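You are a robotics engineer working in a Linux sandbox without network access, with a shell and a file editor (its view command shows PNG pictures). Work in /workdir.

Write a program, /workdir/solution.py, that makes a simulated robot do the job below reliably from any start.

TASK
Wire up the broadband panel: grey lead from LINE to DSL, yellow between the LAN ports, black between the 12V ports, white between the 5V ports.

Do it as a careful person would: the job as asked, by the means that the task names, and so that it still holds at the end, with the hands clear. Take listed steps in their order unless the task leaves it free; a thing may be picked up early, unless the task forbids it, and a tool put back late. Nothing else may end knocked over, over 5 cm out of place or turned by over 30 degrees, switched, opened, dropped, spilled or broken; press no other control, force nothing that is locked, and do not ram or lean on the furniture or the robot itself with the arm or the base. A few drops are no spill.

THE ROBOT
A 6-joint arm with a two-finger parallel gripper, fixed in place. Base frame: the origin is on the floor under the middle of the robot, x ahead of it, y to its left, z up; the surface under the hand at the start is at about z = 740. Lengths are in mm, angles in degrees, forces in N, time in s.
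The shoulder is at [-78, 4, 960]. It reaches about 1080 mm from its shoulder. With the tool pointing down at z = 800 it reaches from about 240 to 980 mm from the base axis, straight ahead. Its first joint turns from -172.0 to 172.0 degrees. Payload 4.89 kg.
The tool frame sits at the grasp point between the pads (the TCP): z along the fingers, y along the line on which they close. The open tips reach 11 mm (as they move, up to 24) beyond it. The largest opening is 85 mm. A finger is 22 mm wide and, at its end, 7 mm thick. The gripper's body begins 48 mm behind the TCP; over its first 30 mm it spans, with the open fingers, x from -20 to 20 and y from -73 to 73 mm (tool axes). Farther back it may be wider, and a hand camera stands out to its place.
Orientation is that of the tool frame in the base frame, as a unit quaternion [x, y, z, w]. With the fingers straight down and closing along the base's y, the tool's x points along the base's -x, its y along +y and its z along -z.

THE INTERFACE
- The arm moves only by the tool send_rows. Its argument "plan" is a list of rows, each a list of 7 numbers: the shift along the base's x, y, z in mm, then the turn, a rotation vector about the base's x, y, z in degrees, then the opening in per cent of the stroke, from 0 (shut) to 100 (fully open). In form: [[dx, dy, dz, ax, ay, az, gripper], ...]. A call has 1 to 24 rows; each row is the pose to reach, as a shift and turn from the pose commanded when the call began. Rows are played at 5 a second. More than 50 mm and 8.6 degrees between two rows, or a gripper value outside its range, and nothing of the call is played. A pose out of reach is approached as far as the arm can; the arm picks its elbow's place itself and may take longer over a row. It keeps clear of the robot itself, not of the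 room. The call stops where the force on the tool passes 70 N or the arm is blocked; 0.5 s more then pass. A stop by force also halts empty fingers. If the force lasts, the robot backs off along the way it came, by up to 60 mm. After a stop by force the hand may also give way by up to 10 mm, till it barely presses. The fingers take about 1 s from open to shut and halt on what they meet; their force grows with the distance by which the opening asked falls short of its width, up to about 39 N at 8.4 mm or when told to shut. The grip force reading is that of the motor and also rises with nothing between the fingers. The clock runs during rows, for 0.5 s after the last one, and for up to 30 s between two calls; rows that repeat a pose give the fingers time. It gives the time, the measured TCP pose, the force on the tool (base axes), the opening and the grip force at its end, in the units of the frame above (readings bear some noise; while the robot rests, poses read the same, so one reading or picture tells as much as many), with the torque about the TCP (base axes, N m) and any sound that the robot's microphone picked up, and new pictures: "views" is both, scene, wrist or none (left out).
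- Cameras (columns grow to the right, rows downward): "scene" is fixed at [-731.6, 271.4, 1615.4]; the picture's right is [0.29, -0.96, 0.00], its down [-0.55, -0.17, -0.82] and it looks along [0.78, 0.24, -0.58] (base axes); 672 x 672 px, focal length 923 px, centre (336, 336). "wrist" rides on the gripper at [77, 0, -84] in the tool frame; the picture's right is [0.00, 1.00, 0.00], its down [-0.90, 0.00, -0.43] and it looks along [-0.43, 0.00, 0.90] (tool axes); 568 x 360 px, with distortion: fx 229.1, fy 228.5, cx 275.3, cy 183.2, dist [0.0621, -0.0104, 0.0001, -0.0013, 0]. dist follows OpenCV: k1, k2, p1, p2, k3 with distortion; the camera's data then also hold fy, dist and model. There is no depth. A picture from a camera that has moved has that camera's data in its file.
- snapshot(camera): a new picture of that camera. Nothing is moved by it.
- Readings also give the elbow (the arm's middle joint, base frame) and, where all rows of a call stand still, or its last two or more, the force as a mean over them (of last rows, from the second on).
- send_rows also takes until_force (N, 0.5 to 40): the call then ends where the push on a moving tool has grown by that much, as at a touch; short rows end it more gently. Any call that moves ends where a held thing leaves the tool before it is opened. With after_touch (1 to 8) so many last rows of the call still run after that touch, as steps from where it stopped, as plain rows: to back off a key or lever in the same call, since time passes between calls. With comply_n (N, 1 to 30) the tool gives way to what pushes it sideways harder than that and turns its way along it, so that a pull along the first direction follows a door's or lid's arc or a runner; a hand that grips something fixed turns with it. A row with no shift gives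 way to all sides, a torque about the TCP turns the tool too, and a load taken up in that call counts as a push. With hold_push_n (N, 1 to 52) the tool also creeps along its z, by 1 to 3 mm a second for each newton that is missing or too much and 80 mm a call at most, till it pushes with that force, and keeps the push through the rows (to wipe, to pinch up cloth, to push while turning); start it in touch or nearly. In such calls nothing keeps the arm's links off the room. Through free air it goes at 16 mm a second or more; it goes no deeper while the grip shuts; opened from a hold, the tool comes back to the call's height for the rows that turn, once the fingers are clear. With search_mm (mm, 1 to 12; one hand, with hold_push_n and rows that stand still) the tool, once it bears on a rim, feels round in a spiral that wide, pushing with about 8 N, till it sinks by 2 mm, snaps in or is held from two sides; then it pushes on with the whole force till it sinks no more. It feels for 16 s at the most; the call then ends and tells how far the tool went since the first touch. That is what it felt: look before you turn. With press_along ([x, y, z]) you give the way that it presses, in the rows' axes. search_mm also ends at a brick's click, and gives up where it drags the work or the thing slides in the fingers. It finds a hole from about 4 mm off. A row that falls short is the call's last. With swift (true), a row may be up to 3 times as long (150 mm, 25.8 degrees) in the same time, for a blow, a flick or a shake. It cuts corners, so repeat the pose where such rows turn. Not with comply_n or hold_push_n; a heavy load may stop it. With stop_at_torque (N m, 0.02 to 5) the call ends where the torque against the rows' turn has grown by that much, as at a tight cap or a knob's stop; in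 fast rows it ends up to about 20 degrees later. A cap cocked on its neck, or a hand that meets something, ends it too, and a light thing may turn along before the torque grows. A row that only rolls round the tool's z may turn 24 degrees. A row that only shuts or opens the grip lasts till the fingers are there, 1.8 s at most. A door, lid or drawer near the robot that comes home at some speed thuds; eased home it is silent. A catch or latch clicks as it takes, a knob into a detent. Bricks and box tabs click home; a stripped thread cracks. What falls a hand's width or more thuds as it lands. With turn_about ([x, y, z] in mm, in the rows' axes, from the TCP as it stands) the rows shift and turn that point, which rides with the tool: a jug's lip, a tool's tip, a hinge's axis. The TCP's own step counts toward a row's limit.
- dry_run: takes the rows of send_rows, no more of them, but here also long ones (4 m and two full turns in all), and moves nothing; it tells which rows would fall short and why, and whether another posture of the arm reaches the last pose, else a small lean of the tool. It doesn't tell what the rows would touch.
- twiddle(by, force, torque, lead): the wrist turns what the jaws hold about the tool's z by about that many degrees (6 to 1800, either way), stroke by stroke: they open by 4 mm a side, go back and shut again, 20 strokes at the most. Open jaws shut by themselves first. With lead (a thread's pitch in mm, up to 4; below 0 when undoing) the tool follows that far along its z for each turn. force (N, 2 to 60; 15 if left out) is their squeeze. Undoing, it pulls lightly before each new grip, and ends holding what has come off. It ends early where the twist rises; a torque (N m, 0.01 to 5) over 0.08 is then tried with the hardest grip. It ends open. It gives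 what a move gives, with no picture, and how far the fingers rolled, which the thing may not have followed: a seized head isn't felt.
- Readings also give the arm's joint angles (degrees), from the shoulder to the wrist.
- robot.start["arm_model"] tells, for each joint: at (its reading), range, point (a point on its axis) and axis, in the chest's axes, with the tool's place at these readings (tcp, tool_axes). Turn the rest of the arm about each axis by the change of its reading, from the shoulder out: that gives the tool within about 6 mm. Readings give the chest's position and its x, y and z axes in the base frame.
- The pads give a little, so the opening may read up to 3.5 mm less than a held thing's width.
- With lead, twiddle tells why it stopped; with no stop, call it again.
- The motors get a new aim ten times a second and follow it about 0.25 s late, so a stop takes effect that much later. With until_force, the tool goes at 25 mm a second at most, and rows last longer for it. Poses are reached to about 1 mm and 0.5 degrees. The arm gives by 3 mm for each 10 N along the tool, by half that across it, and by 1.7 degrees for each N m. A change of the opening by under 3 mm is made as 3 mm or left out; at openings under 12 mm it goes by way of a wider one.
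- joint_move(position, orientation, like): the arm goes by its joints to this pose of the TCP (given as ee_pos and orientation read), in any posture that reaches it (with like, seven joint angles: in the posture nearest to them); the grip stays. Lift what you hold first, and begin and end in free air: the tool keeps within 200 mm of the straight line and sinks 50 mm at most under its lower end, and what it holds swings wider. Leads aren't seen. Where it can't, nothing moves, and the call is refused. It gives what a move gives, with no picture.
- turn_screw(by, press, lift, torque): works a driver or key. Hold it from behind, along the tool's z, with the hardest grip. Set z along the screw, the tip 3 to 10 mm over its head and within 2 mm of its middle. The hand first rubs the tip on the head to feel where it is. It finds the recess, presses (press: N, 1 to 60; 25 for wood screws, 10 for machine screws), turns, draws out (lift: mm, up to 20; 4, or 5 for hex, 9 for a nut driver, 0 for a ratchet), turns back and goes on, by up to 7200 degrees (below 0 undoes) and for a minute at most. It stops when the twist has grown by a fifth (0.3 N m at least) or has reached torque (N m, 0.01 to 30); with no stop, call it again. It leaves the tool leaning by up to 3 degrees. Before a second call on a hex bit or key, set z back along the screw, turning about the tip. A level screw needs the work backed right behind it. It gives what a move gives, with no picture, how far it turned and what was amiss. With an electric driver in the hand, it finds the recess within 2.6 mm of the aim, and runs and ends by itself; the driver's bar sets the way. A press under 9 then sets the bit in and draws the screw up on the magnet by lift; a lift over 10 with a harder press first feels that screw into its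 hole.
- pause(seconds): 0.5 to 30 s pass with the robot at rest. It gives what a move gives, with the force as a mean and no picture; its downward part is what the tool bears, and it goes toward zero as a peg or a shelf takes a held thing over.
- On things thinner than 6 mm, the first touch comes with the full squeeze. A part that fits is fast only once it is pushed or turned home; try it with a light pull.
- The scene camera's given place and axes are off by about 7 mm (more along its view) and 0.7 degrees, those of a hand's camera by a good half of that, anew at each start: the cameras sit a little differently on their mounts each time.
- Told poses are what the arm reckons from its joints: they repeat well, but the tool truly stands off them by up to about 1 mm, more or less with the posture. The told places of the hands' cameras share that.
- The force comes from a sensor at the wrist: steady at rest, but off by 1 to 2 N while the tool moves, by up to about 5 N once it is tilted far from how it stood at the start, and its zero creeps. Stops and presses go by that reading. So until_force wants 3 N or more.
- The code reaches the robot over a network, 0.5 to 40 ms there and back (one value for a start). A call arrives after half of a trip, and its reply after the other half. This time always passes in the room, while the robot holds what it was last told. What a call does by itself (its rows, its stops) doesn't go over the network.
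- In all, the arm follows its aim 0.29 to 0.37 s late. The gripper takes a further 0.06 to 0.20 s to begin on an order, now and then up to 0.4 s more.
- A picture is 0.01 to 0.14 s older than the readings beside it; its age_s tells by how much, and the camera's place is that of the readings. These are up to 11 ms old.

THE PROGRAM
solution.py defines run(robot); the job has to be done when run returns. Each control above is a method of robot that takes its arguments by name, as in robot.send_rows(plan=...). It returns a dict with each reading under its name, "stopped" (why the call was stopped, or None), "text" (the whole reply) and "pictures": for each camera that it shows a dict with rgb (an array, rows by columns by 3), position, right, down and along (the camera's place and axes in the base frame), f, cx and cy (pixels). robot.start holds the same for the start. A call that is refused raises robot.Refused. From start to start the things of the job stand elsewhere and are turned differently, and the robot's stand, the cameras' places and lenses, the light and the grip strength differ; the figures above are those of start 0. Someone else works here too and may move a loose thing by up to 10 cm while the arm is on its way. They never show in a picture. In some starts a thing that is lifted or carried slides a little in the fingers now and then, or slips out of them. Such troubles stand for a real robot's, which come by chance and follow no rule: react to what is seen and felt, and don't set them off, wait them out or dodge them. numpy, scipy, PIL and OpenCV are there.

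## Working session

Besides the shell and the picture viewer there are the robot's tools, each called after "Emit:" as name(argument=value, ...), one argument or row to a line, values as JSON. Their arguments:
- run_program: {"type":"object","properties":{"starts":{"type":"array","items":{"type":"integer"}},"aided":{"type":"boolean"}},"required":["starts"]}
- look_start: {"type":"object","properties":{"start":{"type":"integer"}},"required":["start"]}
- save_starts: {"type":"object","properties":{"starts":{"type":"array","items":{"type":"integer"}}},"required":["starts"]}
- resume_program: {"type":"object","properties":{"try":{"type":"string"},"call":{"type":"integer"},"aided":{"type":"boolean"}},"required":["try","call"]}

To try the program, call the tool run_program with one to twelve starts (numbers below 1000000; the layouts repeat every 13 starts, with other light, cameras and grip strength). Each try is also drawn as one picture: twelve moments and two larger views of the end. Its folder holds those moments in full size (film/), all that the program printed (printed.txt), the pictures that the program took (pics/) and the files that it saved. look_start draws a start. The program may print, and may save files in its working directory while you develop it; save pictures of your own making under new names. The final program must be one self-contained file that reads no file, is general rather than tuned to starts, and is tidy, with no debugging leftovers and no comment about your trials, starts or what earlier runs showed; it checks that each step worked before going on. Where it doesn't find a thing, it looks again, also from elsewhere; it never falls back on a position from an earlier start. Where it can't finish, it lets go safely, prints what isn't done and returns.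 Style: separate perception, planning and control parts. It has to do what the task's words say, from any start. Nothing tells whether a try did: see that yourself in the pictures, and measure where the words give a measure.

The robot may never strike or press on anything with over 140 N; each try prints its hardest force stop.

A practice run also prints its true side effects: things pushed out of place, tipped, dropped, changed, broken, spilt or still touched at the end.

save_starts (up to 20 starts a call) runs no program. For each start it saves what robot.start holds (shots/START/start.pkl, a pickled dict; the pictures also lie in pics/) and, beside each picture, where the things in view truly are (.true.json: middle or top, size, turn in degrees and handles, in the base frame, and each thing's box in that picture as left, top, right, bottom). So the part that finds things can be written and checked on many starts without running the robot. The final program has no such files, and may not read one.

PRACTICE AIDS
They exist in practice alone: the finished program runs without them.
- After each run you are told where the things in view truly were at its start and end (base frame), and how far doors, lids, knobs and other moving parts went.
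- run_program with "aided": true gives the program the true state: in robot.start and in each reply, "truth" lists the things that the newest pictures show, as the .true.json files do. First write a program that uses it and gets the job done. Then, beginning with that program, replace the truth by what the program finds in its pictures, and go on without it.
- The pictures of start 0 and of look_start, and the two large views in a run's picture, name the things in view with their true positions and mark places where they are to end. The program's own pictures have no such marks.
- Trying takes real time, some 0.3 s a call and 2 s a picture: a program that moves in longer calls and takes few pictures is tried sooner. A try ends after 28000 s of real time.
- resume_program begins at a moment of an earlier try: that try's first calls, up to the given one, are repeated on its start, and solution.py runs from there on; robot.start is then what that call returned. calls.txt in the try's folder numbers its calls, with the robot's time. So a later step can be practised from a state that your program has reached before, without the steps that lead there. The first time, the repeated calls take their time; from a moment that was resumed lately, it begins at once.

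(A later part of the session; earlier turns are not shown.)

```bash
cd /workdir/dev; cat src/a_model.py src/b_view.py src/c_panel.py
```

```text
"""Wire up the broadband panel: grey, yellow, black and white lead, in this order.

Lengths are in mm, angles in degrees and forces in N. Once the panel is found, all geometry is
in the panel frame: the origin is on the table under the middle of the boxes' fronts, x points
into the panel, y to the left and z up.
"""
import copy
import itertools
from dataclasses import dataclass, replace
from functools import cached_property, lru_cache

import cv2
import numpy as np
from scipy.optimize import least_squares
from scipy.spatial.transform import Rotation

# ----------------------------------------------------------------------------------------------
# The shapes of the things
# ----------------------------------------------------------------------------------------------

TABLE_HEIGHT = 740.0
PORT_HEIGHT = 62.3
BOX_BOTTOM, BOX_DEPTH = 32.0, 42.0
BODY_LENGTH, BODY_HEIGHT, BODY_RADIUS = 28.0, 13.0, 2.7
TAIL_END = 38.0
PAD_HALF_WIDTH = 11.0
CAMERA_PLACE = np.array([77.0, 0.0, -84.0])


@dataclass(frozen=True)
class Kind:
    """A kind of plug: the width of its body and the length, width and height of its tip."""
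    width: float
    tip: tuple
    round: bool = False
    contacts: bool = False


PHONE = Kind(14.0, (11.0, 10.0, 6.0), contacts=True)
NETWORK = Kind(16.0, (13.0, 12.0, 8.0), contacts=True)
BARREL = Kind(14.0, (10.0, 5.5, 5.5), round=True)
USB = Kind(16.0, (9.0, 11.4, 3.0))
MICRO = Kind(14.0, (6.0, 6.8, 1.8))


@dataclass(frozen=True)
class Port:
    """A socket: its place along the panel, its opening, and whether it has a bright rim."""
    name: str
    y: float
    kind: Kind
    hole: tuple
    rim: bool


@dataclass(frozen=True, eq=False)
class Lead:
    """A lead: its colour, its look and range of brightness in pictures, the distance between its plugs'
    middles when it lies straight, and its two ports, the left one first."""
    colour: str
    look: str
    lightness: tuple
    span: float
    ports: tuple

    @property
    def kinds(self):
        return tuple(dict.fromkeys(port.kind for port in self.ports))

    def side(self, port):
        """1 if its other port lies to the left of this one, -1 if to the right."""
        return -1 if port is self.ports[0] else 1


LEADS = GREY, YELLOW, BLACK, WHITE = (
    Lead("grey", "pale", (0.68, 1.13), 232.0,
         (Port("LINE", 238.0, PHONE, (10.6, 7.6), False), Port("DSL", 158.0, PHONE, (10.6, 7.6), True))),
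    Lead("yellow", "yellow", (0.5, 2.0), 460.0,
         (Port("router LAN", 96.0, NETWORK, (12.7, 9.2), True), Port("receiver LAN", -238.0, NETWORK, (12.7, 9.2), True))),
    Lead("black", "black", (0.0, 0.62), 232.0,
         (Port("router 12V", 34.0, BARREL, (6.3, 6.3), True), Port("power unit 12V", -37.0, BARREL, (6.3, 6.3), False))),
    Lead("white", "pale", (0.95, 2.0), 232.0,
         (Port("power unit 5V", -93.0, USB, (12.8, 5.3), False), Port("receiver 5V", -166.0, MICRO, (8.6, 3.2), True))),
)
PORTS = tuple(port for lead in LEADS for port in lead.ports)

# The boxes on the board: left edge, right edge, top, and how they look.
BOXES = ((271.0, 203.0, 116.0, "pale"), (190.0, 3.0, 166.0, "dark"),
         (-12.0, -117.0, 131.0, "pale"), (-132.0, -272.0, 140.0, "blue"))
PANEL_SOLIDS = tuple(((0.0, right, BOX_BOTTOM), (BOX_DEPTH, left, top)) for left, right, top, _ in BOXES) + (
    ((BOX_DEPTH, -292.0, 0.0), (BOX_DEPTH + 14.0, 292.0, 205.0)),
    ((BOX_DEPTH, -292.0, 0.0), (BOX_DEPTH + 90.0, 292.0, 14.0)))


def finger_reach(opening):
    """How far the finger tips reach beyond the TCP."""
    return float(np.interp(opening, (0, 14, 30, 45, 60, 85), (24.5, 24.4, 23.7, 22.0, 19.0, 11.0)))


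def hand_solids(opening):
    """The hand and the wrist as boxes (low corner, high corner) in the tool frame; the fingers come first."""
    half, tip = opening / 2, finger_reach(opening)
    knuckle = 63.0 + opening / 8
    finger = [(11, half, half + 7.5, tip - 38, tip),
              (9, half, half + 13, tip - 22, tip - 6),
              (11, half, half + 19, tip - 42, tip - 22),
              (19, max(half - 12, 0), half + 32, tip - 56, tip - 42),
              (20, 0, (half + 32 + knuckle) / 2, -52, tip - 56),
              (20, 0, knuckle, -96, -52)]
    solids = [((-x, min(s * a, s * b), low), (x, max(s * a, s * b), high))
              for x, a, b, low, high in finger for s in (-1, 1)]
    return solids + [((-30, -40, -100), (30, 40, -70)), ((-39, -39, -150), (39, 39, -100)),
                     ((-46, -46, -295), (46, 46, -150)), ((40, -20, -135), (106, 20, -76))]


# ----------------------------------------------------------------------------------------------
# Geometry
# ----------------------------------------------------------------------------------------------

UP = np.array([0.0, 0.0, 1.0])


def turn(heading=0.0, pitch=0.0, roll=0.0):
    """The axes of a thing whose x points at this heading, raised by pitch and rolled about itself."""
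    (a, b, c), (p, q, r) = (wave(np.radians([heading, pitch, roll])) for wave in (np.cos, np.sin))
    return (np.array([[a, -p, 0], [p, a, 0], [0, 0, 1]]) @ np.array([[b, 0, -q], [0, 1, 0], [q, 0, b]])
            @ np.array([[1, 0, 0], [0, c, -r], [0, r, c]]))


def wrap(angle):
    return (angle + 180.0) % 360.0 - 180.0


def bearing(start, end):
    return np.degrees(np.arctan2(end[1] - start[1], end[0] - start[0]))


def corners(low, high):
    return np.array(list(itertools.product(*zip(low, high))), float)


def ramp(value, low, high):
    """0 at low, 1 at high, linear in between."""
    return np.clip((value - low) / (high - low), 0.0, 1.0)


@dataclass(frozen=True, eq=False)
class Frame:
    """A frame within another one: its origin, and its axes as columns."""
    origin: np.ndarray
    axes: np.ndarray

    def outward(self, points):
        return np.asarray(points, float) @ self.axes.T + self.origin

    def inward(self, points):
        return (np.asarray(points, float) - self.origin) @ self.axes


@dataclass(frozen=True, eq=False)
class Pose:
    """A pose of the tool. The fingers point down, leaning by tilt toward the heading, with the
    camera behind them; roll leans them about the heading."""
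    point: np.ndarray
    heading: float = 0.0
    tilt: float = 0.0
    roll: float = 0.0

    @cached_property
    def frame(self):
        axes = turn(self.heading, 0.0, self.roll) @ turn(0.0, self.tilt) @ np.diag([-1.0, 1.0, -1.0])
        return Frame(np.asarray(self.point, float), axes)

    def shifted(self, shift):
        return replace(self, point=self.frame.origin + shift)

    def backed(self, distance):
        """Drawn back along the fingers."""
        return self.shifted(-distance * self.frame.axes[:, 2])

    def placing(self, tool_point, where):
        """This attitude, placed so that a point given in the tool frame comes to lie at where."""
        return replace(self, point=np.asarray(where, float) - self.frame.axes @ tool_point)

    def way_to(self, other, stride, angle):
        """The poses on the straight way to another one, at most this far and this angle apart."""
        start, end = (np.r_[pose.point, pose.heading, pose.tilt, pose.roll] for pose in (self, other))
        count = max(np.linalg.norm((end - start)[:3]) / stride, np.linalg.norm((end - start)[3:]) / angle)
        return [Pose(row[:3], *row[3:]) for row in np.linspace(start, end, int(np.ceil(count)) + 1)[1:]]


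def along(waypoints, stride, angle):
    """The poses on the way through these waypoints, without the first one."""
    poses = [pose for start, end in zip(waypoints, waypoints[1:]) for pose in start.way_to(end, stride, angle)]
    return poses or waypoints[-1:]


@dataclass(frozen=True, eq=False)
class Plug:
    """A plug as seen: the middle of its body's front face, and the way it points."""
    lead: Lead
    kind: Kind
    point: np.ndarray
    heading: float
    pitch: float = 0.0
    roll: float = 0.0
    score: float = 0.0

    @cached_property
    def frame(self):
        return Frame(np.asarray(self.point, float), turn(self.heading, self.pitch, self.roll))

    @property
    def middle(self):
        return self.frame.outward([-BODY_LENGTH / 2, 0, 0])

    @property
    def tail(self):
        return self.frame.outward([-TAIL_END, 0, 0])

    def solids(self, margin=0.0):
        """Its body, tip and tail as boxes in its own frame."""
        length, width, height = self.kind.tip
        boxes = ((-BODY_LENGTH, 0, self.kind.width, BODY_HEIGHT), (0, length, width, height), (-TAIL_END, 0, 8, 8))
        return [(np.array([rear, -wide / 2, -high / 2]) - margin, np.array([front, wide / 2, high / 2]) + margin)
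                for rear, front, wide, high in boxes]

    def changed(self, step):
        """Shifted by step[:3] along its own axes, and turned about its middle by step[3:6]."""
        turned = replace(self, heading=self.heading + step[3], pitch=self.pitch + step[4], roll=self.roll + step[5])
        return replace(turned, point=self.middle + self.frame.axes @ step[:3] + turned.frame.axes[:, 0] * BODY_LENGTH / 2)


# ----------------------------------------------------------------------------------------------
# Perception: pictures
# ----------------------------------------------------------------------------------------------

def sample(image, pixels):
    """The image's values at these pixel places, interpolated."""
    flat = np.asarray(pixels, np.float32).reshape(-1, 2)
    padded = np.concatenate([flat, np.zeros((-len(flat) % 1024, 2), np.float32)]).reshape(-1, 1024, 2)
    values = cv2.remap(image, padded, None, cv2.INTER_LINEAR, borderMode=cv2.BORDER_REPLICATE)
    return values.reshape((-1,) + image.shape[2:])[:len(flat)].reshape(np.shape(pixels)[:-1] + image.shape[2:])


def blur(image, sigma):
    return cv2.GaussianBlur(image.astype(np.float32), (0, 0), sigma)


def grow(mask, radius):
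    disc = cv2.getStructuringElement(cv2.MORPH_ELLIPSE, (2 * radius + 1, 2 * radius + 1))
    return cv2.dilate(mask.astype(np.uint8), disc) > 0


class Camera:
    """A picture with its camera's place, axes (as rows: right, down, along) and lens."""

    def __init__(self, picture):
        self.rgb = np.ascontiguousarray(picture["rgb"])
        self.centre = np.array(picture["position"], float)
        u, _, vt = np.linalg.svd(np.array([picture["right"], picture["down"], picture["along"]], float))
        self.axes = u @ vt
        self.lens = np.array([[picture["f"], 0, picture["cx"]], [0, picture.get("fy", picture["f"]), picture["cy"]], [0, 0, 1.0]])
        self.dist = np.array(picture.get("dist", np.zeros(5)), float)

    def posed(self, centre, axes):
        other = copy.copy(self)
        other.centre, other.axes = centre, axes
        return other

    def mounted(self, mount):
        """Corrected by the mount's error: a shift along and a turn about the camera's own axes."""
        return self.posed(self.centre + mount[:3] @ self.axes,
                          Rotation.from_rotvec(mount[3:], degrees=True).as_matrix() @ self.axes)

    def within(self, frame):
        return self.posed(frame.inward(self.centre), self.axes @ frame.axes)

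    def project(self, points):
        local = (np.asarray(points, float) - self.centre) @ self.axes.T
        depth = np.maximum(local[..., 2], 1e-3)
        x, y = local[..., 0] / depth, local[..., 1] / depth
        k1, k2, p1, p2, k3 = self.dist
        r2 = np.minimum(x * x + y * y, 3.0)
        radial = 1 + r2 * (k1 + r2 * (k2 + r2 * k3))
        u = x * radial + 2 * p1 * x * y + p2 * (r2 + 2 * x * x)
        v = y * radial + 2 * p2 * x * y + p1 * (r2 + 2 * y * y)
        return np.stack([u * self.lens[0, 0] + self.lens[0, 2], v * self.lens[1, 1] + self.lens[1, 2]], -1)

    def shows(self, pixels, margin=0):
        size = np.array(self.rgb.shape[1::-1]) - 1
        return ((pixels >= margin) & (pixels <= size - margin)).all(-1)

    def rays(self, pixels):
        flat = cv2.undistortPoints(np.asarray(pixels, float).reshape(-1, 1, 2), self.lens, self.dist).reshape(-1, 2)
        rays = np.c_[flat, np.ones(len(flat))] @ self.axes
        return rays / np.linalg.norm(rays, axis=1, keepdims=True)

    def meets(self, pixels, height):
        """Where these pixels' rays come down to a height; far off if they don't."""
        rays = self.rays(pixels)
        return self.centre + rays * ((height - self.centre[2]) / np.minimum(rays[:, 2:], -1e-3))

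    def outline(self, solids, frame=None):
        """The pixels that these boxes cover."""
        mask = np.zeros(self.rgb.shape[:2], np.uint8)
        for low, high in solids:
            points = np.array(list(itertools.product(*np.linspace(low, high, 5).T)))
            points = points if frame is None else frame.outward(points)
            points = points[(points - self.centre) @ self.axes[2] > 8.0]
            if len(points) > 2:
                hull = cv2.convexHull(np.rint(self.project(points).clip(-3000, 3000) * 8).astype(np.int32))
                cv2.fillConvexPoly(mask, hull, 1, shift=3)
        return mask > 0


class View:
    """A wrist picture in the panel frame, with its colours told apart from the table's."""

    def __init__(self, camera, tool, opening):
        self.camera = camera
        self.clear = ~grow(camera.outline(hand_solids(opening)[:-2], tool) | camera.outline(PANEL_SOLIDS), 2)

    @cached_property
    def wooden(self):
        """The pixels that have the table's hue."""
        soft = np.log(blur(self.camera.rgb + 8.0, 1.0))
        warm = self.clear & (soft[..., 0] - soft[..., 2] > 0.3) & (soft[..., 1] > 4.2)
        relative = soft - np.median(soft[warm if warm.sum() > 500 else self.clear], axis=0)
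        red, green, blue = np.moveaxis(relative, -1, 0)
        return (abs(blue - 1.8 * green) < 0.2 + 0.3 * abs(green)) & (green - red < 0.085) & (green > -1.5)

    @property
    def glaring(self):
        """The pixels that are too bright to show their hue."""
        return (self.camera.rgb[..., 0] > 250) & (self.camera.rgb[..., 1] > 190)

    @cached_property
    def table(self):
        """The colour that the bare table has at each pixel."""
        rgb = self.camera.rgb.astype(np.float32) + 8.0
        weight = (self.clear & ~grow(~self.wooden, 2)).astype(np.float32)[..., None]
        total, count = 0.0, 1e-9
        for sigma, share in ((5, 1.0), (14, 0.3), (60, 0.01)):
            total = total + share * blur(rgb * weight, sigma)
            count = count + share * blur(weight, sigma)[..., None]
        return np.maximum(total / count, 8.0)

    def brightness(self, channel, nearby):
        """Each pixel's value over the table's, for which the table nearby counts with this share."""
        local = self.table[..., channel]
        table = local ** nearby * np.median(local[self.clear]) ** (1 - nearby)
        return blur((self.camera.rgb[..., channel] + 8.0) / table, 0.6)

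    @cached_property
    def lightness(self):
        return self.brightness(0, 0.3)

    @cached_property
    def looks(self):
        """How much each pixel has each lead's look, and any look but the table's, from 0 to 1."""
        red, green, blue = np.moveaxis(blur((self.camera.rgb + 8.0) / self.table, 0.6), -1, 0)
        cool, light = ramp((blue - red) / (blue + red), 0.05, 0.22), self.brightness(1, 0.15)
        looks = {"black": np.maximum(ramp(red, 0.72, 0.42), cool * ramp(light, 0.4, 0.3)),
                 "yellow": ramp(np.minimum(green ** 1.5, green) - blue, 0.1, 0.4),
                 "pale": cool * ramp(light, 0.35, 0.55)}
        return {**looks, "any": np.max([*looks.values(), cool], axis=0)}

    def read(self, image, points, hidden=None):
        """The image's values at these points; NaN where the hand, the panel or a given mask hides them."""
        pixels = self.camera.project(points)
        clear = self.clear if hidden is None else self.clear & ~hidden
        seen = self.camera.shows(pixels, 1) & (sample(clear.view(np.uint8), pixels) > 0)
        return np.where(seen, sample(image.astype(np.float32, copy=False), pixels), np.nan)


def agreed(readings, quorum=1):
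    """The least of several views' readings, and 0 where too few of the views have one."""
    known = np.isfinite(readings)
    return np.where(known.sum(axis=0) >= quorum, np.where(known, readings, 1.0).min(axis=0), 0.0)


def grid(xs, ys, zs):
    return np.stack(np.meshgrid(xs, ys, zs, indexing="ij"), -1).astype(float)


# ----------------------------------------------------------------------------------------------
# Perception: the panel, and how the wrist camera sits on its mount
# ----------------------------------------------------------------------------------------------

def climb(seeds, score, spreads, size=500):
    """The best parameters found by sampling ever closer round the best of the seeds, and their score."""
    random = np.random.default_rng(0)
    crowd = np.array(seeds, float)
    for spread, keep in zip(spreads, np.geomspace(min(40, size // 12), 3, len(spreads)).astype(int)):
        best = crowd[np.argsort(-score(crowd))[:keep]]
        children = np.repeat(best, size // len(best), axis=0)
        crowd = np.r_[best, children + random.normal(size=children.shape) * spread]
    scores = score(crowd)
    return crowd[scores.argmax()], float(scores.max())


def panel_frame(x, y, z, heading):
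    return Frame(np.array([x, y, z], float), turn(heading))


def surface_maps(rgb):
    """How blue, wooden, dark and pale each pixel is."""
    soft = blur(rgb, 1.0)
    warmth, light = np.log((soft[..., 0] + 12) / (soft[..., 2] + 12)), soft.mean(axis=2)
    blue = ramp(warmth, -0.09, -0.41)
    maps = {"blue": blue, "wood": ramp(warmth, 0.26, 0.58) * ramp(light, 30, 70),
            "dark": ramp(light, 90, 50) * (1 - blue), "pale": ramp(warmth, 0.45, 0.21) * ramp(light, 66, 114) * (1 - blue)}
    return {name: blur(values, 2.0) for name, values in maps.items()}


def panel_samples():
    """Groups of points on the panel and before it, with the look that each group should have."""
    groups, wood = [], []
    for left, right, top, look in BOXES:
        front = [(0, y, z) for y in np.linspace(left - 4, right + 4, 7) for z in (40, 52, 74, 100, top - 4)]
        lid = [(x, y, top) for y in np.linspace(left - 4, right + 4, 5) for x in (8, 34)]
        groups.append((look, np.array(front + lid, float)))
        wood += [(BOX_DEPTH, y, top + 12) for y in (left - 10, right + 10)]
    wood += [(x, y, z) for x, z in ((-40, 0), (-100, 0), (0, 22)) for y in np.linspace(-260, 260, 12)]
    return groups + [("wood", np.array(wood, float))]


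def locate_panel(cameras, table):
    """The panel's rough place (x, y, z, heading) in the base frame, from the colours of its boxes; or None."""
    maps, groups = [surface_maps(camera.rgb) for camera in cameras], panel_samples()

    def score(places):
        cos, sin = np.cos(np.radians(places[:, 2:])), np.sin(np.radians(places[:, 2:]))
        total = 0.0
        for look, (x, y, z) in ((look, points.T) for look, points in groups):
            points = np.stack(np.broadcast_arrays(places[:, :1] + cos * x - sin * y,
                                                  places[:, 1:2] + sin * x + cos * y, table + z), -1)
            for camera, looks in zip(cameras, maps):
                pixels = camera.project(points)
                total = total + np.where(camera.shows(pixels), sample(looks[look], pixels), 0.3).mean(axis=1)
        return total / (len(groups) * len(cameras))

    left, right, top, _ = BOXES[-1]
    blue_middle = np.array([10.0, (left + right) / 2, top - 40])
    seeds = []
    for camera, looks in zip(cameras, maps):
        _, _, stats, middles = cv2.connectedComponentsWithStats((looks["blue"] > 0.5).astype(np.uint8))
        for middle in middles[1:][stats[1:, cv2.CC_STAT_AREA] > 150]:
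            point = camera.meets(middle, table + blue_middle[2])[0]
            if np.hypot(*point[:2]) < 1400:
                seeds += [[*(point - turn(heading) @ blue_middle)[:2], heading] for heading in range(-180, 180, 6)]
    if not seeds:
        return None
    (x, y, heading), quality = climb(seeds, score, np.geomspace(25, 2, 9)[:, None] * [1, 1, 0.29], 600)
    return np.array([x, y, table, wrap(heading)]) if quality > 0.5 else None


def peak_offset(before, peak, after):
    """Where the parabola through three samples has its top, in samples from the middle one."""
    return np.clip(0.5 * (before - after) / np.minimum(before - 2 * peak + after, -1e-6), -0.5, 0.5)


class FingerEdges:
    """The edges of the pads in one picture: they show where the camera sits on the hand."""

    def __init__(self, camera, opening):
        """The camera is given in the tool frame."""
        self.camera = camera
        self.warmth = camera.rgb[..., 0] - np.float32(0.6) * camera.rgb[..., 2]
        tip, rows = finger_reach(opening), []
        for side in (-1, 1):
            y = side * (opening / 2 + 0.4)
            rows += [((-PAD_HALF_WIDTH, y, z), (0, 0, 1), (-1, -3 * side, 0)) for z in np.linspace(tip - 33, tip - 5, 10)]
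            rows += [((x, y, tip - 0.1), (1, 0, 0), (0, -side, 0.3)) for x in np.linspace(-7, 7, 6)]
            rows += [((PAD_HALF_WIDTH, y + side * t, tip - 3.2), (0, 1, 0), (0.3, 0, 1)) for t in np.linspace(2.5, 5.5, 6)]
        self.points, along, outward = np.array(rows, float).transpose(1, 0, 2)
        pixels = camera.project(self.points)
        normals = (camera.project(self.points + 0.5 * along) - pixels)[:, ::-1] * [-1, 1]
        signs = np.sign(((camera.project(self.points + 0.3 * outward) - pixels) * normals).sum(axis=1))
        self.normals = normals * (signs / np.linalg.norm(normals, axis=1))[:, None]
        self.found = self.strong = None

    def contrast(self, shifts):
        """How well the edges fit with the camera shifted by each of these amounts."""
        pixels = self.camera.project(self.points - (shifts @ self.camera.axes)[:, None])
        soft = blur(self.warmth, 1.0)
        return (sample(soft, pixels + 2 * self.normals) - sample(soft, pixels - 2 * self.normals)).mean(axis=1)

    def measure(self, mount):
        pixels = self.camera.mounted(mount).project(self.points)
        steps = np.arange(-3.5, 3.6, 0.25)
        profiles = sample(self.warmth, pixels[:, None] + steps[:, None] * self.normals[:, None])
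        slopes = profiles[:, 8:] - profiles[:, :-8]
        rows, best = np.arange(len(slopes)), slopes[:, 1:-1].argmax(axis=1) + 1
        offsets = steps[4 + best] + 0.25 * peak_offset(*(slopes[rows, best + k] for k in (-1, 0, 1)))
        self.found, self.strong = pixels + offsets[:, None] * self.normals, slopes[rows, best] > 15

    def misfit(self, mount):
        return ((self.camera.mounted(mount).project(self.points) - self.found) * self.normals).sum(axis=1) * self.strong


def match_port(camera, port, window):
    """The pixel at which a camera, given in the panel frame, shows a port's middle; or None."""
    middle, fine = np.array([0.0, port.y, PORT_HEIGHT]), 3
    distance = np.linalg.norm(middle - camera.centre)
    if distance > 330 or not camera.shows(camera.project(middle), 22):
        return None

    def area(margin):
        return np.meshgrid(*(np.arange(-n, n + 1) / fine for n in np.rint((np.array(port.hole) / 2 + margin) * fine)))

    y, z = area(4)
    outside = (np.hypot(y, z) - port.hole[0] / 2 if port.kind.round
               else np.maximum(abs(y) - port.hole[0] / 2, abs(z) - port.hole[1] / 2))
    hole, rim = (ramp(outside, edge + 0.5 / fine, edge - 0.5 / fine) for edge in (0.0, 1.1))
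    template = blur(rim - hole if port.rim else -hole, fine * 0.9 * distance / camera.lens[0, 0])
    y, z = area(4 + window)
    front = sample(camera.rgb.min(axis=2).astype(np.float32), camera.project(middle + np.stack([0 * y, y, z], -1)))
    fit = cv2.matchTemplate(front, template, cv2.TM_CCOEFF_NORMED)
    row, column = np.unravel_index(fit.argmax(), fit.shape)
    if fit[row, column] < 0.75 or not (0 < row < fit.shape[0] - 1 and 0 < column < fit.shape[1] - 1):
        return None
    place = np.array([column + peak_offset(*fit[row, column - 1:column + 2]), row + peak_offset(*fit[row - 1:row + 2, column])])
    return camera.project(middle + np.r_[0.0, (place - (np.array(fit.shape[::-1]) - 1) / 2) / fine])


class Calibration:
    """The panel's place in the base frame and the error of the camera's mount, fitted together."""

    def __init__(self, place, fingers):
        self.place, self.fingers = np.array(place, float), fingers
        steps = np.arange(-12, 12.1)
        shifts = np.array(list(itertools.product(steps, steps, steps[::2])))
        self.mount = np.r_[shifts[sum(edges.contrast(shifts) for edges in fingers).argmax()], 0, 0, 0]
        self.cameras, self.matches = [], []
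        for _ in range(2):
            self.fit()

    @property
    def frame(self):
        return panel_frame(*self.place)

    def refine(self, cameras, windows):
        """Take in more pictures of the ports, and search these in ever smaller windows."""
        self.cameras += cameras
        for window in windows:
            placed = [camera.mounted(self.mount).within(self.frame) for camera in self.cameras]
            found = [(index, port, match_port(camera, port, window)) for index, camera in enumerate(placed) for port in PORTS]
            self.matches = [match for match in found if match[2] is not None]
            self.fit()

    def port_misfits(self, place, mount):
        placed = [camera.mounted(mount).within(panel_frame(*place)) for camera in self.cameras]
        return np.array([placed[index].project([0.0, port.y, PORT_HEIGHT]) - pixel
                         for index, port, pixel in self.matches]).reshape(-1, 2)

    def fit(self):
        def misfits(values):
            place, mount = values[:4], values[4:]
            return np.concatenate([self.port_misfits(place, mount).ravel() / 0.3, (place - self.place) / 100, mount[:3] / 5,
                                   mount[3:] / 0.3] + [edges.misfit(mount) / 0.5 for edges in self.fingers])

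        for edges in self.fingers:
            edges.measure(self.mount)
        values = least_squares(misfits, np.r_[self.place, self.mount], loss="soft_l1", x_scale="jac").x
        self.place, self.mount = values[:4], values[4:]

    def confirmed(self):
        """The ports that were seen where the fit puts them."""
        close = np.linalg.norm(self.port_misfits(self.place, self.mount), axis=1) < 1.2
        return {port for (_, port, _), good in zip(self.matches, close) if good}
```

```bash
cd /workdir/dev; cat src/d_plugs.py
```

```text
# ----------------------------------------------------------------------------------------------
# Perception: the plugs
# ----------------------------------------------------------------------------------------------

def rounded_box(low, high, radius):
    """Points whose hull is a box with rounded edges."""
    ways = np.array([way for way in itertools.product((0, 1), repeat=3) if any(way)], float)
    ways /= np.linalg.norm(ways, axis=1, keepdims=True)
    inner = corners(np.add(low, radius), np.subtract(high, radius))
    return (inner[:, None] + radius * corners((-1, -1, -1), (1, 1, 1))[:, None] * ways).reshape(-1, 3)


def ring(x, radius):
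    angles = np.linspace(0, 2 * np.pi, 10, endpoint=False)
    return np.c_[np.full(10, x), radius * np.cos(angles), radius * np.sin(angles)]


@lru_cache(None)
def plug_parts(kind):
    """A plug's convex parts, each as points in the plug's frame."""
    length, width, height = kind.tip
    low, high = np.array([-BODY_LENGTH, -kind.width / 2, -BODY_HEIGHT / 2]), np.array([0, kind.width / 2, BODY_HEIGHT / 2])
    parts = {"body": rounded_box(low, high, BODY_RADIUS), "box": corners(low, high),
             "tail": np.r_[ring(-BODY_LENGTH, 3.8), ring(-TAIL_END, 2.8)],
             "tip": corners((0, -width / 2, -height / 2), (length, width / 2, height / 2))}
    if kind.round:
        parts["tip"] = np.r_[ring(0, width / 2), ring(length, width / 2)]
    if kind.contacts:
        parts["contacts"] = corners((length - 4.2, 1.8 - width / 2, height / 2), (length - 0.8, width / 2 - 1.8, height / 2))
    return parts


def outside_by(camera, points, pixels):
    """How far each pixel lies outside the outline of these points, in pixels; below 0 inside."""
    shown = camera.project(points)
    hull = shown[cv2.convexHull(shown.astype(np.float32), returnPoints=False)[:, 0]]
    normals = (np.roll(hull, -1, axis=0) - hull)[:, ::-1] * [1, -1]
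    normals /= np.linalg.norm(normals, axis=1, keepdims=True) + 1e-9
    return (normals @ pixels.T - (normals * hull).sum(axis=1)[:, None]).max(axis=0)


def cover(distance, softness=0.55):
    return 0.5 - 0.5 * np.tanh(distance / (2 * softness))


class Patch:
    """The pixels round a plug in one view, to be explained by a drawing of the plug."""

    def __init__(self, view, plug, margin=6):
        self.camera = view.camera
        parts = plug_parts(plug.kind)
        hull = plug.frame.outward(np.r_[parts["box"], parts["tip"], parts["tail"]])
        shown = self.camera.project(hull)
        low, high = np.rint(shown.min(axis=0) - margin).clip(0, 2000), np.rint(shown.max(axis=0) + margin).clip(0, 2000)
        pixels = np.stack(np.meshgrid(*(np.arange(a, b + 1) for a, b in zip(low, high))), -1).reshape(-1, 2)
        pixels = pixels[self.camera.shows(pixels) & (outside_by(self.camera, hull, pixels) < margin)]
        cord = plug.frame.outward(np.r_[ring(-TAIL_END - 1, 2.5), ring(-TAIL_END - 8, 6.0)])
        pixels = pixels[outside_by(self.camera, cord, pixels) > 1]
        columns, rows = pixels.astype(int).T
        seen = view.clear[rows, columns]
        self.pixels = pixels[seen]
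        self.colours = np.sqrt(self.camera.rgb[rows, columns][seen] + 8.0)
        self.table = np.sqrt(view.table[rows, columns, 1][seen] / 130)
        self.weights = np.ones(len(self.pixels))
        self.paints = {}

    def layers(self, plug):
        """How much of each pixel each surface of the plug takes up, and what is left for the background."""
        parts, eye = plug_parts(plug.kind), plug.frame.inward(self.camera.centre)

        def distance(points):
            return outside_by(self.camera, plug.frame.outward(points), self.pixels)

        box = parts["box"]
        faces = {}
        for axis, name in enumerate(("end", "side", "top")):
            level = box[:, axis].max() if eye[axis] > box[:, axis].mean() else box[:, axis].min()
            if abs(eye[axis] - box[:, axis].mean()) > np.ptp(box[:, axis]) / 2:
                faces[name] = cover(distance(box[box[:, axis] == level]).clip(None, 8), 1.4)
        shades = {"body": {name: share / sum(faces.values()) for name, share in faces.items()},
                  "tail": {"tail": 1.0}, "tip": {"tip": 1.0}}
        if "contacts" in parts:
            contacts = cover(distance(parts["contacts"]))
            shades["tip"] = {"tip": 1 - contacts, "contacts": contacts}
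        order = (("tip", "body", "tail") if eye[0] > 0 else ("tail", "body", "tip") if eye[0] < -BODY_LENGTH
                 else ("body", "tip", "tail"))
        layers, left = {}, np.ones(len(self.pixels))
        for part in order:
            taken = left * cover(distance(parts[part]))
            layers.update({name: taken * share for name, share in shades[part].items()})
            left = left - taken
        front, middle = self.camera.project([plug.point, plug.middle])
        way = (front - middle) / (np.linalg.norm(front - middle) + 1e-6)
        ahead, across = ((self.pixels - middle) @ np.array([way, way[::-1] * [1, -1]]).T).T
        layers["fading"] = layers.get("top", 0.0) * ahead / 20
        foot = distance(box[box[:, 2] < 0]).clip(0, None)
        for name, shade in (("table", 1.0), ("shadow", np.exp(-foot / 5)), ("across", across / 20), ("ahead", cover(-ahead, 5))):
            layers[name] = left * shade * self.table
        return layers

    def errors(self, plug):
        """What is left of each pixel's colour when each surface has the paint that fits best."""
        layers = self.layers(plug)
        shares = np.array(list(layers.values()))
        weighted = shares * self.weights ** 2
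        paints = np.linalg.solve(weighted @ shares.T + 1e-3 * np.eye(len(shares)), weighted @ self.colours)
        self.paints = dict(zip(layers, paints))
        return shares.T @ paints - self.colours

    def reweigh(self, plug):
        """Give little weight to pixels that show something else."""
        for _ in range(3):
            squares = (self.errors(plug) ** 2).sum(axis=1)
            self.weights = (1 + squares / (4 * np.median(squares) + 0.2)) ** -0.5
        return float(np.mean(np.log1p(squares / 0.5)))


def fit_plug(views, plug, spreads, rounds=5):
    """The plug's pose that explains these views best. The spreads tell how far each of the steps of
    Plug.changed is likely to be from zero; a step with no spread is left out."""
    spreads = np.array(spreads, float)
    free, step = np.flatnonzero(spreads), np.zeros(6)
    for _ in range(rounds):
        patches = [patch for patch in (Patch(view, plug.changed(step)) for view in views) if len(patch.pixels) > 150]
        for patch in patches:
            patch.reweigh(plug.changed(step))

        def misfits(step):
            moved = plug.changed(step)
            return np.concatenate([(patch.errors(moved) * patch.weights[:, None]).ravel() / 1.5 for patch in patches]
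                                  + [step[free] / spreads[free]])

        for _ in range(2):
            here = misfits(step)
            slopes = np.array([(misfits(step + 0.05 * np.eye(6)[axis]) - here) / 0.05 for axis in free])
            change = 1.3 * np.linalg.solve(slopes @ slopes.T, -slopes @ here)
            step[free] += change / max(1.0, np.max(abs(change) / np.array([1.5, 1.5, 1.5, 6, 6, 10])[free]))
    return plug.changed(step), patches


def thick_spots(view, look):
    """Places on the table where something of this look is as thick as a plug, and no thicker."""
    step = 1.5
    span = np.arange(-1.25, 1.25, step / view.camera.centre[2]) * view.camera.centre[2]
    points = grid(view.camera.centre[0] + span, view.camera.centre[1] + span, 8.0)[:, :, 0]
    values = np.nan_to_num(view.read(view.looks[look], points))
    thick = blur(values, 4.0 / step)
    tops = (thick > 0.62) & (thick >= cv2.dilate(thick, np.ones((11, 11)))) & (blur(values, 16.0 / step) < 0.55)
    return points[tops & (np.hypot(span[:, None], span) < span[-1])]


@lru_cache(None)
def plug_probes(kind, pale_tip):
    """Probes round a plug's outline: x, y, the way that the plug's height shifts it, and the weight
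    with which it should (above 0) or should not (below 0) have the plug's colour."""
    half, rows = kind.width / 2, []
    for side in (-1, 1):
        for x in (-24, -17, -11, -4):
            rows += [(x, side * (half - 2.5), 0, 0.6 * side, 1.0), (x, side * (half + 2.5), 0, side, -1.0)]
        rows += [(-25.5, 3 * side, -0.6, 0, 1.0), (-2.5, 3 * side, 0.6, 0, 1.0), (-31.5, 7.5 * side, -1, 0.4 * side, -1.5),
                 (3.5 + pale_tip * kind.tip[0], 2 * side, 1 - 0.6 * pale_tip, 0, -1.0), (4, 8 * side, 1, 0.5 * side, -0.5)]
    rows += [(x, 0, 0, 0, 1.0) for x in (-35, -31, -18, -10) + (kind.tip[0] / 2,) * pale_tip]
    return np.array(rows, float).T


def plug_likeness(views, look, kind, places):
    """How well a plug with its middle and heading at each of these places fits the views, up to 1."""
    x, y, x_way, y_way, weights = plug_probes(kind, kind in (PHONE, MICRO))
    ahead = np.stack([np.cos(np.radians(places[:, 3:])), np.sin(np.radians(places[:, 3:])), 0 * places[:, 3:]], -1)
    left, middle = np.cross(UP, ahead), places[:, None, :3]
    fan, reach = np.meshgrid(np.radians(np.arange(-64, 65, 16)), (6.0, 12.0))
    total, seen = 0.0, 6.0
    for view in views:
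        def at(x, y):
            return view.read(view.looks[look], middle + ahead * (x + BODY_LENGTH / 2)[..., None] + left * y[..., None])

        sight = middle - view.camera.centre
        forward, across = (abs((sight * way).sum(axis=-1) / sight[..., 2]) * BODY_HEIGHT / 2 for way in (ahead, left))
        cords = [at((start + way * reach * np.cos(fan)).ravel(), (reach * np.sin(fan)).ravel())
                 .reshape(-1, *fan.shape).min(axis=1).max(axis=1) for start, way in ((-TAIL_END, -1), (kind.tip[0] + 1, 1))]
        values = np.c_[at(x + x_way * forward, y + y_way * across), ramp(np.transpose(cords), 0.1, 0.6)]
        shares = np.r_[weights, 4.0, -3.0] * 300 / np.linalg.norm(sight, axis=-1)
        total = total + np.nansum(shares * (2 * values - 1), axis=1)
        seen = seen + (abs(shares) * np.isfinite(values)).sum(axis=1)
    return total / seen


def plug_at(views, leads, spot):
    """The plug that fits best near a spot, of these leads of one look; None if it has the brightness of none."""
    views = [view for view in views if np.isfinite(view.read(view.lightness, spot[None]))[0]]
    seeds = [(spot[0] + dx, spot[1] + dy, 7.0, heading)
             for dx in (-4, 0, 4) for dy in (-4, 0, 4) for heading in range(-180, 180, 15)]
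    spreads = np.geomspace(3, 0.6, 5)[:, None] * [1, 1, 0.7 * (len(views) > 1), 3]
    found = []
    for lead, kind in ((lead, kind) for lead in leads for kind in lead.kinds):
        place, score = climb(seeds, lambda places: plug_likeness(views, lead.look, kind, places)
                             - np.interp(places[:, 2], (0, 6, 56), (0.6, 0, 0.2)), spreads, 120)
        found.append(Plug(lead, kind, place[:3] + turn(place[3])[:, 0] * BODY_LENGTH / 2, wrap(place[3]), score=score))
    light = plug_lightness(views, max(found, key=lambda plug: plug.score))
    margins = {lead: min(light - lead.lightness[0], lead.lightness[1] - light) for lead in leads}
    return max((plug for plug in found if margins[plug.lead] > 0), key=lambda plug: (margins[plug.lead], plug.score), default=None)


def plug_lightness(views, plug):
    """How light a plug's top is, where it doesn't glint."""
    top = plug.frame.outward(grid((-21, -14, -7), (-2, 2), BODY_HEIGHT / 2).reshape(-1, 3))
    values = np.array([view.read(view.lightness, top) for view in views])
    return np.percentile(values[np.isfinite(values)], 40) if np.isfinite(values).any() else np.nan


def find_plugs(views, leads, near=None):
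    """The loose plugs of these leads, the surest first; with near, only those round that point."""
    found = []
    for look in dict.fromkeys(lead.look for lead in leads):
        spots = []
        for spot in (spot for view in views for spot in thick_spots(view, look)):
            if all(np.linalg.norm(spot - other) > 10 for other in spots) and (near is None or np.linalg.norm(spot - near) < 35):
                spots.append(spot)
        found += [plug_at(views, [lead for lead in leads if lead.look == look], spot) for spot in spots]
    plugs = []
    for plug in sorted((plug for plug in found if plug and plug.score > 0.62), key=lambda plug: -plug.score):
        if all(np.linalg.norm(plug.middle - other.middle) > (24 if other.lead.look == plug.lead.look else 10) for other in plugs):
            plugs.append(plug)
    return plugs


def measure_plug(views, expected, kinds):
    """The exact pose of a plug and which of these kinds it is, from close views; None if it isn't there."""
    rough = min(find_plugs(views, [expected.lead], expected.middle),
                key=lambda plug: np.linalg.norm(plug.middle - expected.middle), default=None)
    if rough is None or rough.score < 0.72:
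        return None
    fits = [fit_plug(views, replace(rough, kind=kind), (5, 5, 5, 15, 15, 10), 7) for kind in kinds]
    plug, patches = min(fits, key=lambda fit: sum(patch.reweigh(fit[0]) for patch in fit[1]))
    if len(patches) < 2 or np.linalg.norm(plug.middle - expected.middle) > 15:
        return None
    if abs(plug.pitch) < 2 and plug.middle[2] < 8:
        plug = plug.changed(np.array([0, 0, 0, 0, -plug.pitch, 0]))
    lowest = BODY_HEIGHT / 2 + (BODY_LENGTH / 2 - BODY_RADIUS) * np.sin(np.radians(abs(plug.pitch)))
    return replace(plug, point=plug.point + UP * max(0.0, lowest - plug.middle[2]))


def plug_in_port(lead, port, standout):
    return Plug(lead, port.kind, np.array([-standout, port.y, PORT_HEIGHT]), 0.0)


def measure_standout(view, lead, port):
    """How far a port's plug stands out from its seat, seen from above; None if the port has no plug."""
    standouts = np.arange(-1, 14, 0.5)
    places = np.c_[-standouts - BODY_LENGTH / 2, np.tile([port.y, PORT_HEIGHT, 0.0], (len(standouts), 1))]
    scores = plug_likeness([view], lead.look, port.kind, places)
    if scores.max() < 0.45:
        return None
    plug, _ = fit_plug([view], plug_in_port(lead, port, standouts[scores.argmax()]), (6, 1, 0, 3, 0, 0))
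    return -float(plug.point[0])


class Scene:
    """What a round of pictures from above shows: the table, the loose plugs and other things that stand about."""
    CELL, CORNER = 3.0, np.array([-520.0, -640.0])

    def __init__(self, views, leads):
        self.views = views
        self.cells = grid(np.arange(self.CORNER[0], 90, self.CELL), np.arange(self.CORNER[1], 520, self.CELL), 0)[:, :, 0]
        self.bare = ~np.any([self.littered(self.cells + height * UP) for height in (2.5, 9.0, 16.0)], axis=0)
        self.table = self.find_table()
        self.plugs = [plug for plug in find_plugs(views, leads) if plug.middle[0] < 85 and abs(plug.middle[1]) < 480]
        self.clutter = self.find_clutter()

    def littered(self, points):
        """Whether something other than the bare table is at these points; unseen points count as taken."""
        readings = np.array([view.read(view.looks["any"], points) for view in self.views])
        return ~np.isfinite(readings).any(axis=0) | (agreed(readings) > 0.25)

    def find_table(self):
        """For each cell, how far it lies within the outline of the table as far as that was seen."""
        readings = [view.read(view.wooden & (view.looks["any"] < 0.25) | view.glaring, self.cells) for view in self.views]
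        wooden = np.nansum(np.subtract(readings, 0.45), axis=0) > 0
        outline = np.zeros(wooden.shape, np.uint8)
        broad = np.argwhere(~grow(~wooden, 7))[:, ::-1].astype(np.int32)
        if len(broad):
            cv2.fillConvexPoly(outline, cv2.convexHull(broad), 1)
        return self.depth_in(grow(outline, 7))

    def depth_in(self, mask):
        return cv2.distanceTransform(mask.astype(np.uint8), cv2.DIST_L2, 5).clip(0, 500) * self.CELL

    def at(self, chart, points):
        """The values that a chart of the cells has at these points."""
        return sample(chart.astype(np.float32), ((np.asarray(points)[..., :2] - self.CORNER) / self.CELL)[..., ::-1])

    def find_clutter(self):
        """Columns, as boxes, that hold whatever stands on the table thicker than a cord and taller than a plug."""
        cell, levels = 12.0, np.array([24.0, 50.0, 80.0, 110.0, 140.0])
        points = grid(np.arange(-480, 90, cell), np.arange(-600, 500, cell), levels)
        taken = np.zeros(points.shape[:3], bool)
        for part, radius, quorum in ((np.s_[:, :, :1], 4, 2), (np.s_[:, :, 1:], 12, 1)):
            thick = [grow(~grow(view.clear & (blur(view.looks["any"], 1.0) < 0.4), radius) & view.clear, radius + 2)
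                     for view in self.views]
            taken[part] = agreed([view.read(mask, points[part]) for view, mask in zip(self.views, thick)], quorum) > 0.5
        feet = points[:, :, 0] * [1, 1, 0]
        taken[(self.at(self.table, feet) < 32) | (feet[..., 0] > -50) & (abs(feet[..., 1]) < 310)] = False
        for plug in (plug for plug in self.plugs if plug.score > 0.75):
            taken[np.linalg.norm(feet - plug.middle, axis=-1) < 28, 0] = False
        heights = (taken * levels).max(axis=2) * grow(taken[:, :, 0], 4)
        feet, heights = feet[heights > 0], heights[heights > 0, None]
        return np.stack([feet - [cell / 2, cell / 2, 0], feet + [cell / 2, cell / 2, 14] + heights * UP], axis=1)

    def plugs_of(self, lead, anchor=None):
        """A lead's loose plugs: the one within its length of the port that holds it, or else up to two."""
        plugs = [plug for plug in self.plugs if plug.lead is lead]
        found = [] if anchor else plugs[:1]
        for root in [plug_in_port(lead, anchor, 0.0)] if anchor else found[:]:
            found += [plug for plug in plugs if 0 < np.linalg.norm(plug.middle - root.middle) < lead.span + 30][:1]
        return found

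    def cord_of(self, lead, views=()):
        """The cells that lie within a lead's length of its plugs and have its look, in its own or in these views."""
        readings = [view.read(view.looks[lead.look], self.cells + 2.5 * UP) for view in views or self.views]
        detour = sum(np.linalg.norm(self.cells - plug.middle, axis=-1) for plug in self.plugs_of(lead))
        return (agreed(readings) > 0.45) & (detour < lead.span + 45) & ((self.table > 8) | (self.cells[..., 0] > -30))

    def crowding(self, lead):
        """For each cell, how close anything but this lead lies to it, from 0 to 1."""
        return ramp(self.depth_in(self.bare | grow(self.cord_of(lead), 5)), 34, 8)

    @cached_property
    def hazard(self):
        """For each cell, how close the table's edge or a standing thing is, from 0 to 1."""
        free = np.ones(self.bare.shape, bool)
        free[tuple(np.rint((self.clutter.mean(axis=1)[:, :2] - self.CORNER) / self.CELL).astype(int).T)] = False
        edge = ramp(self.table, 55, 20) * (self.cells[..., 0] < -70)
        return np.maximum(edge, ramp(self.depth_in(free), 85, 35))


class Surroundings:
    """Where other things lie close round a plug."""
    STEP, HALF, LEVELS = 1.5, 48.0, np.array([2.5, 10.0, 16.0, 24.0])

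    def __init__(self, views, plug, doubt):
        self.corner = plug.middle[:2] - self.HALF
        span = np.arange(0, 2 * self.HALF, self.STEP)
        points = grid(self.corner[0] + span, self.corner[1] + span, self.LEVELS)
        readings = np.array([view.read(view.looks["any"], points, grow(view.camera.outline(plug.solids(doubt), plug.frame), 2))
                             for view in views])
        self.taken = ramp(agreed(readings, np.where(self.LEVELS < 5, 1, 2)), 0.3, 0.6)

    def hindrance(self, points):
        """The area, in square centimetres, in which things reach up to these points, given 1.5 mm apart."""
        rows, columns = np.rint((points[:, :2] - self.corner) / self.STEP).astype(int).clip(0, len(self.taken) - 1).T
        return (self.taken[rows, columns] * (points[:, 2:] < self.LEVELS + 2.5)).max(axis=1).sum() * self.STEP ** 2 / 100
```

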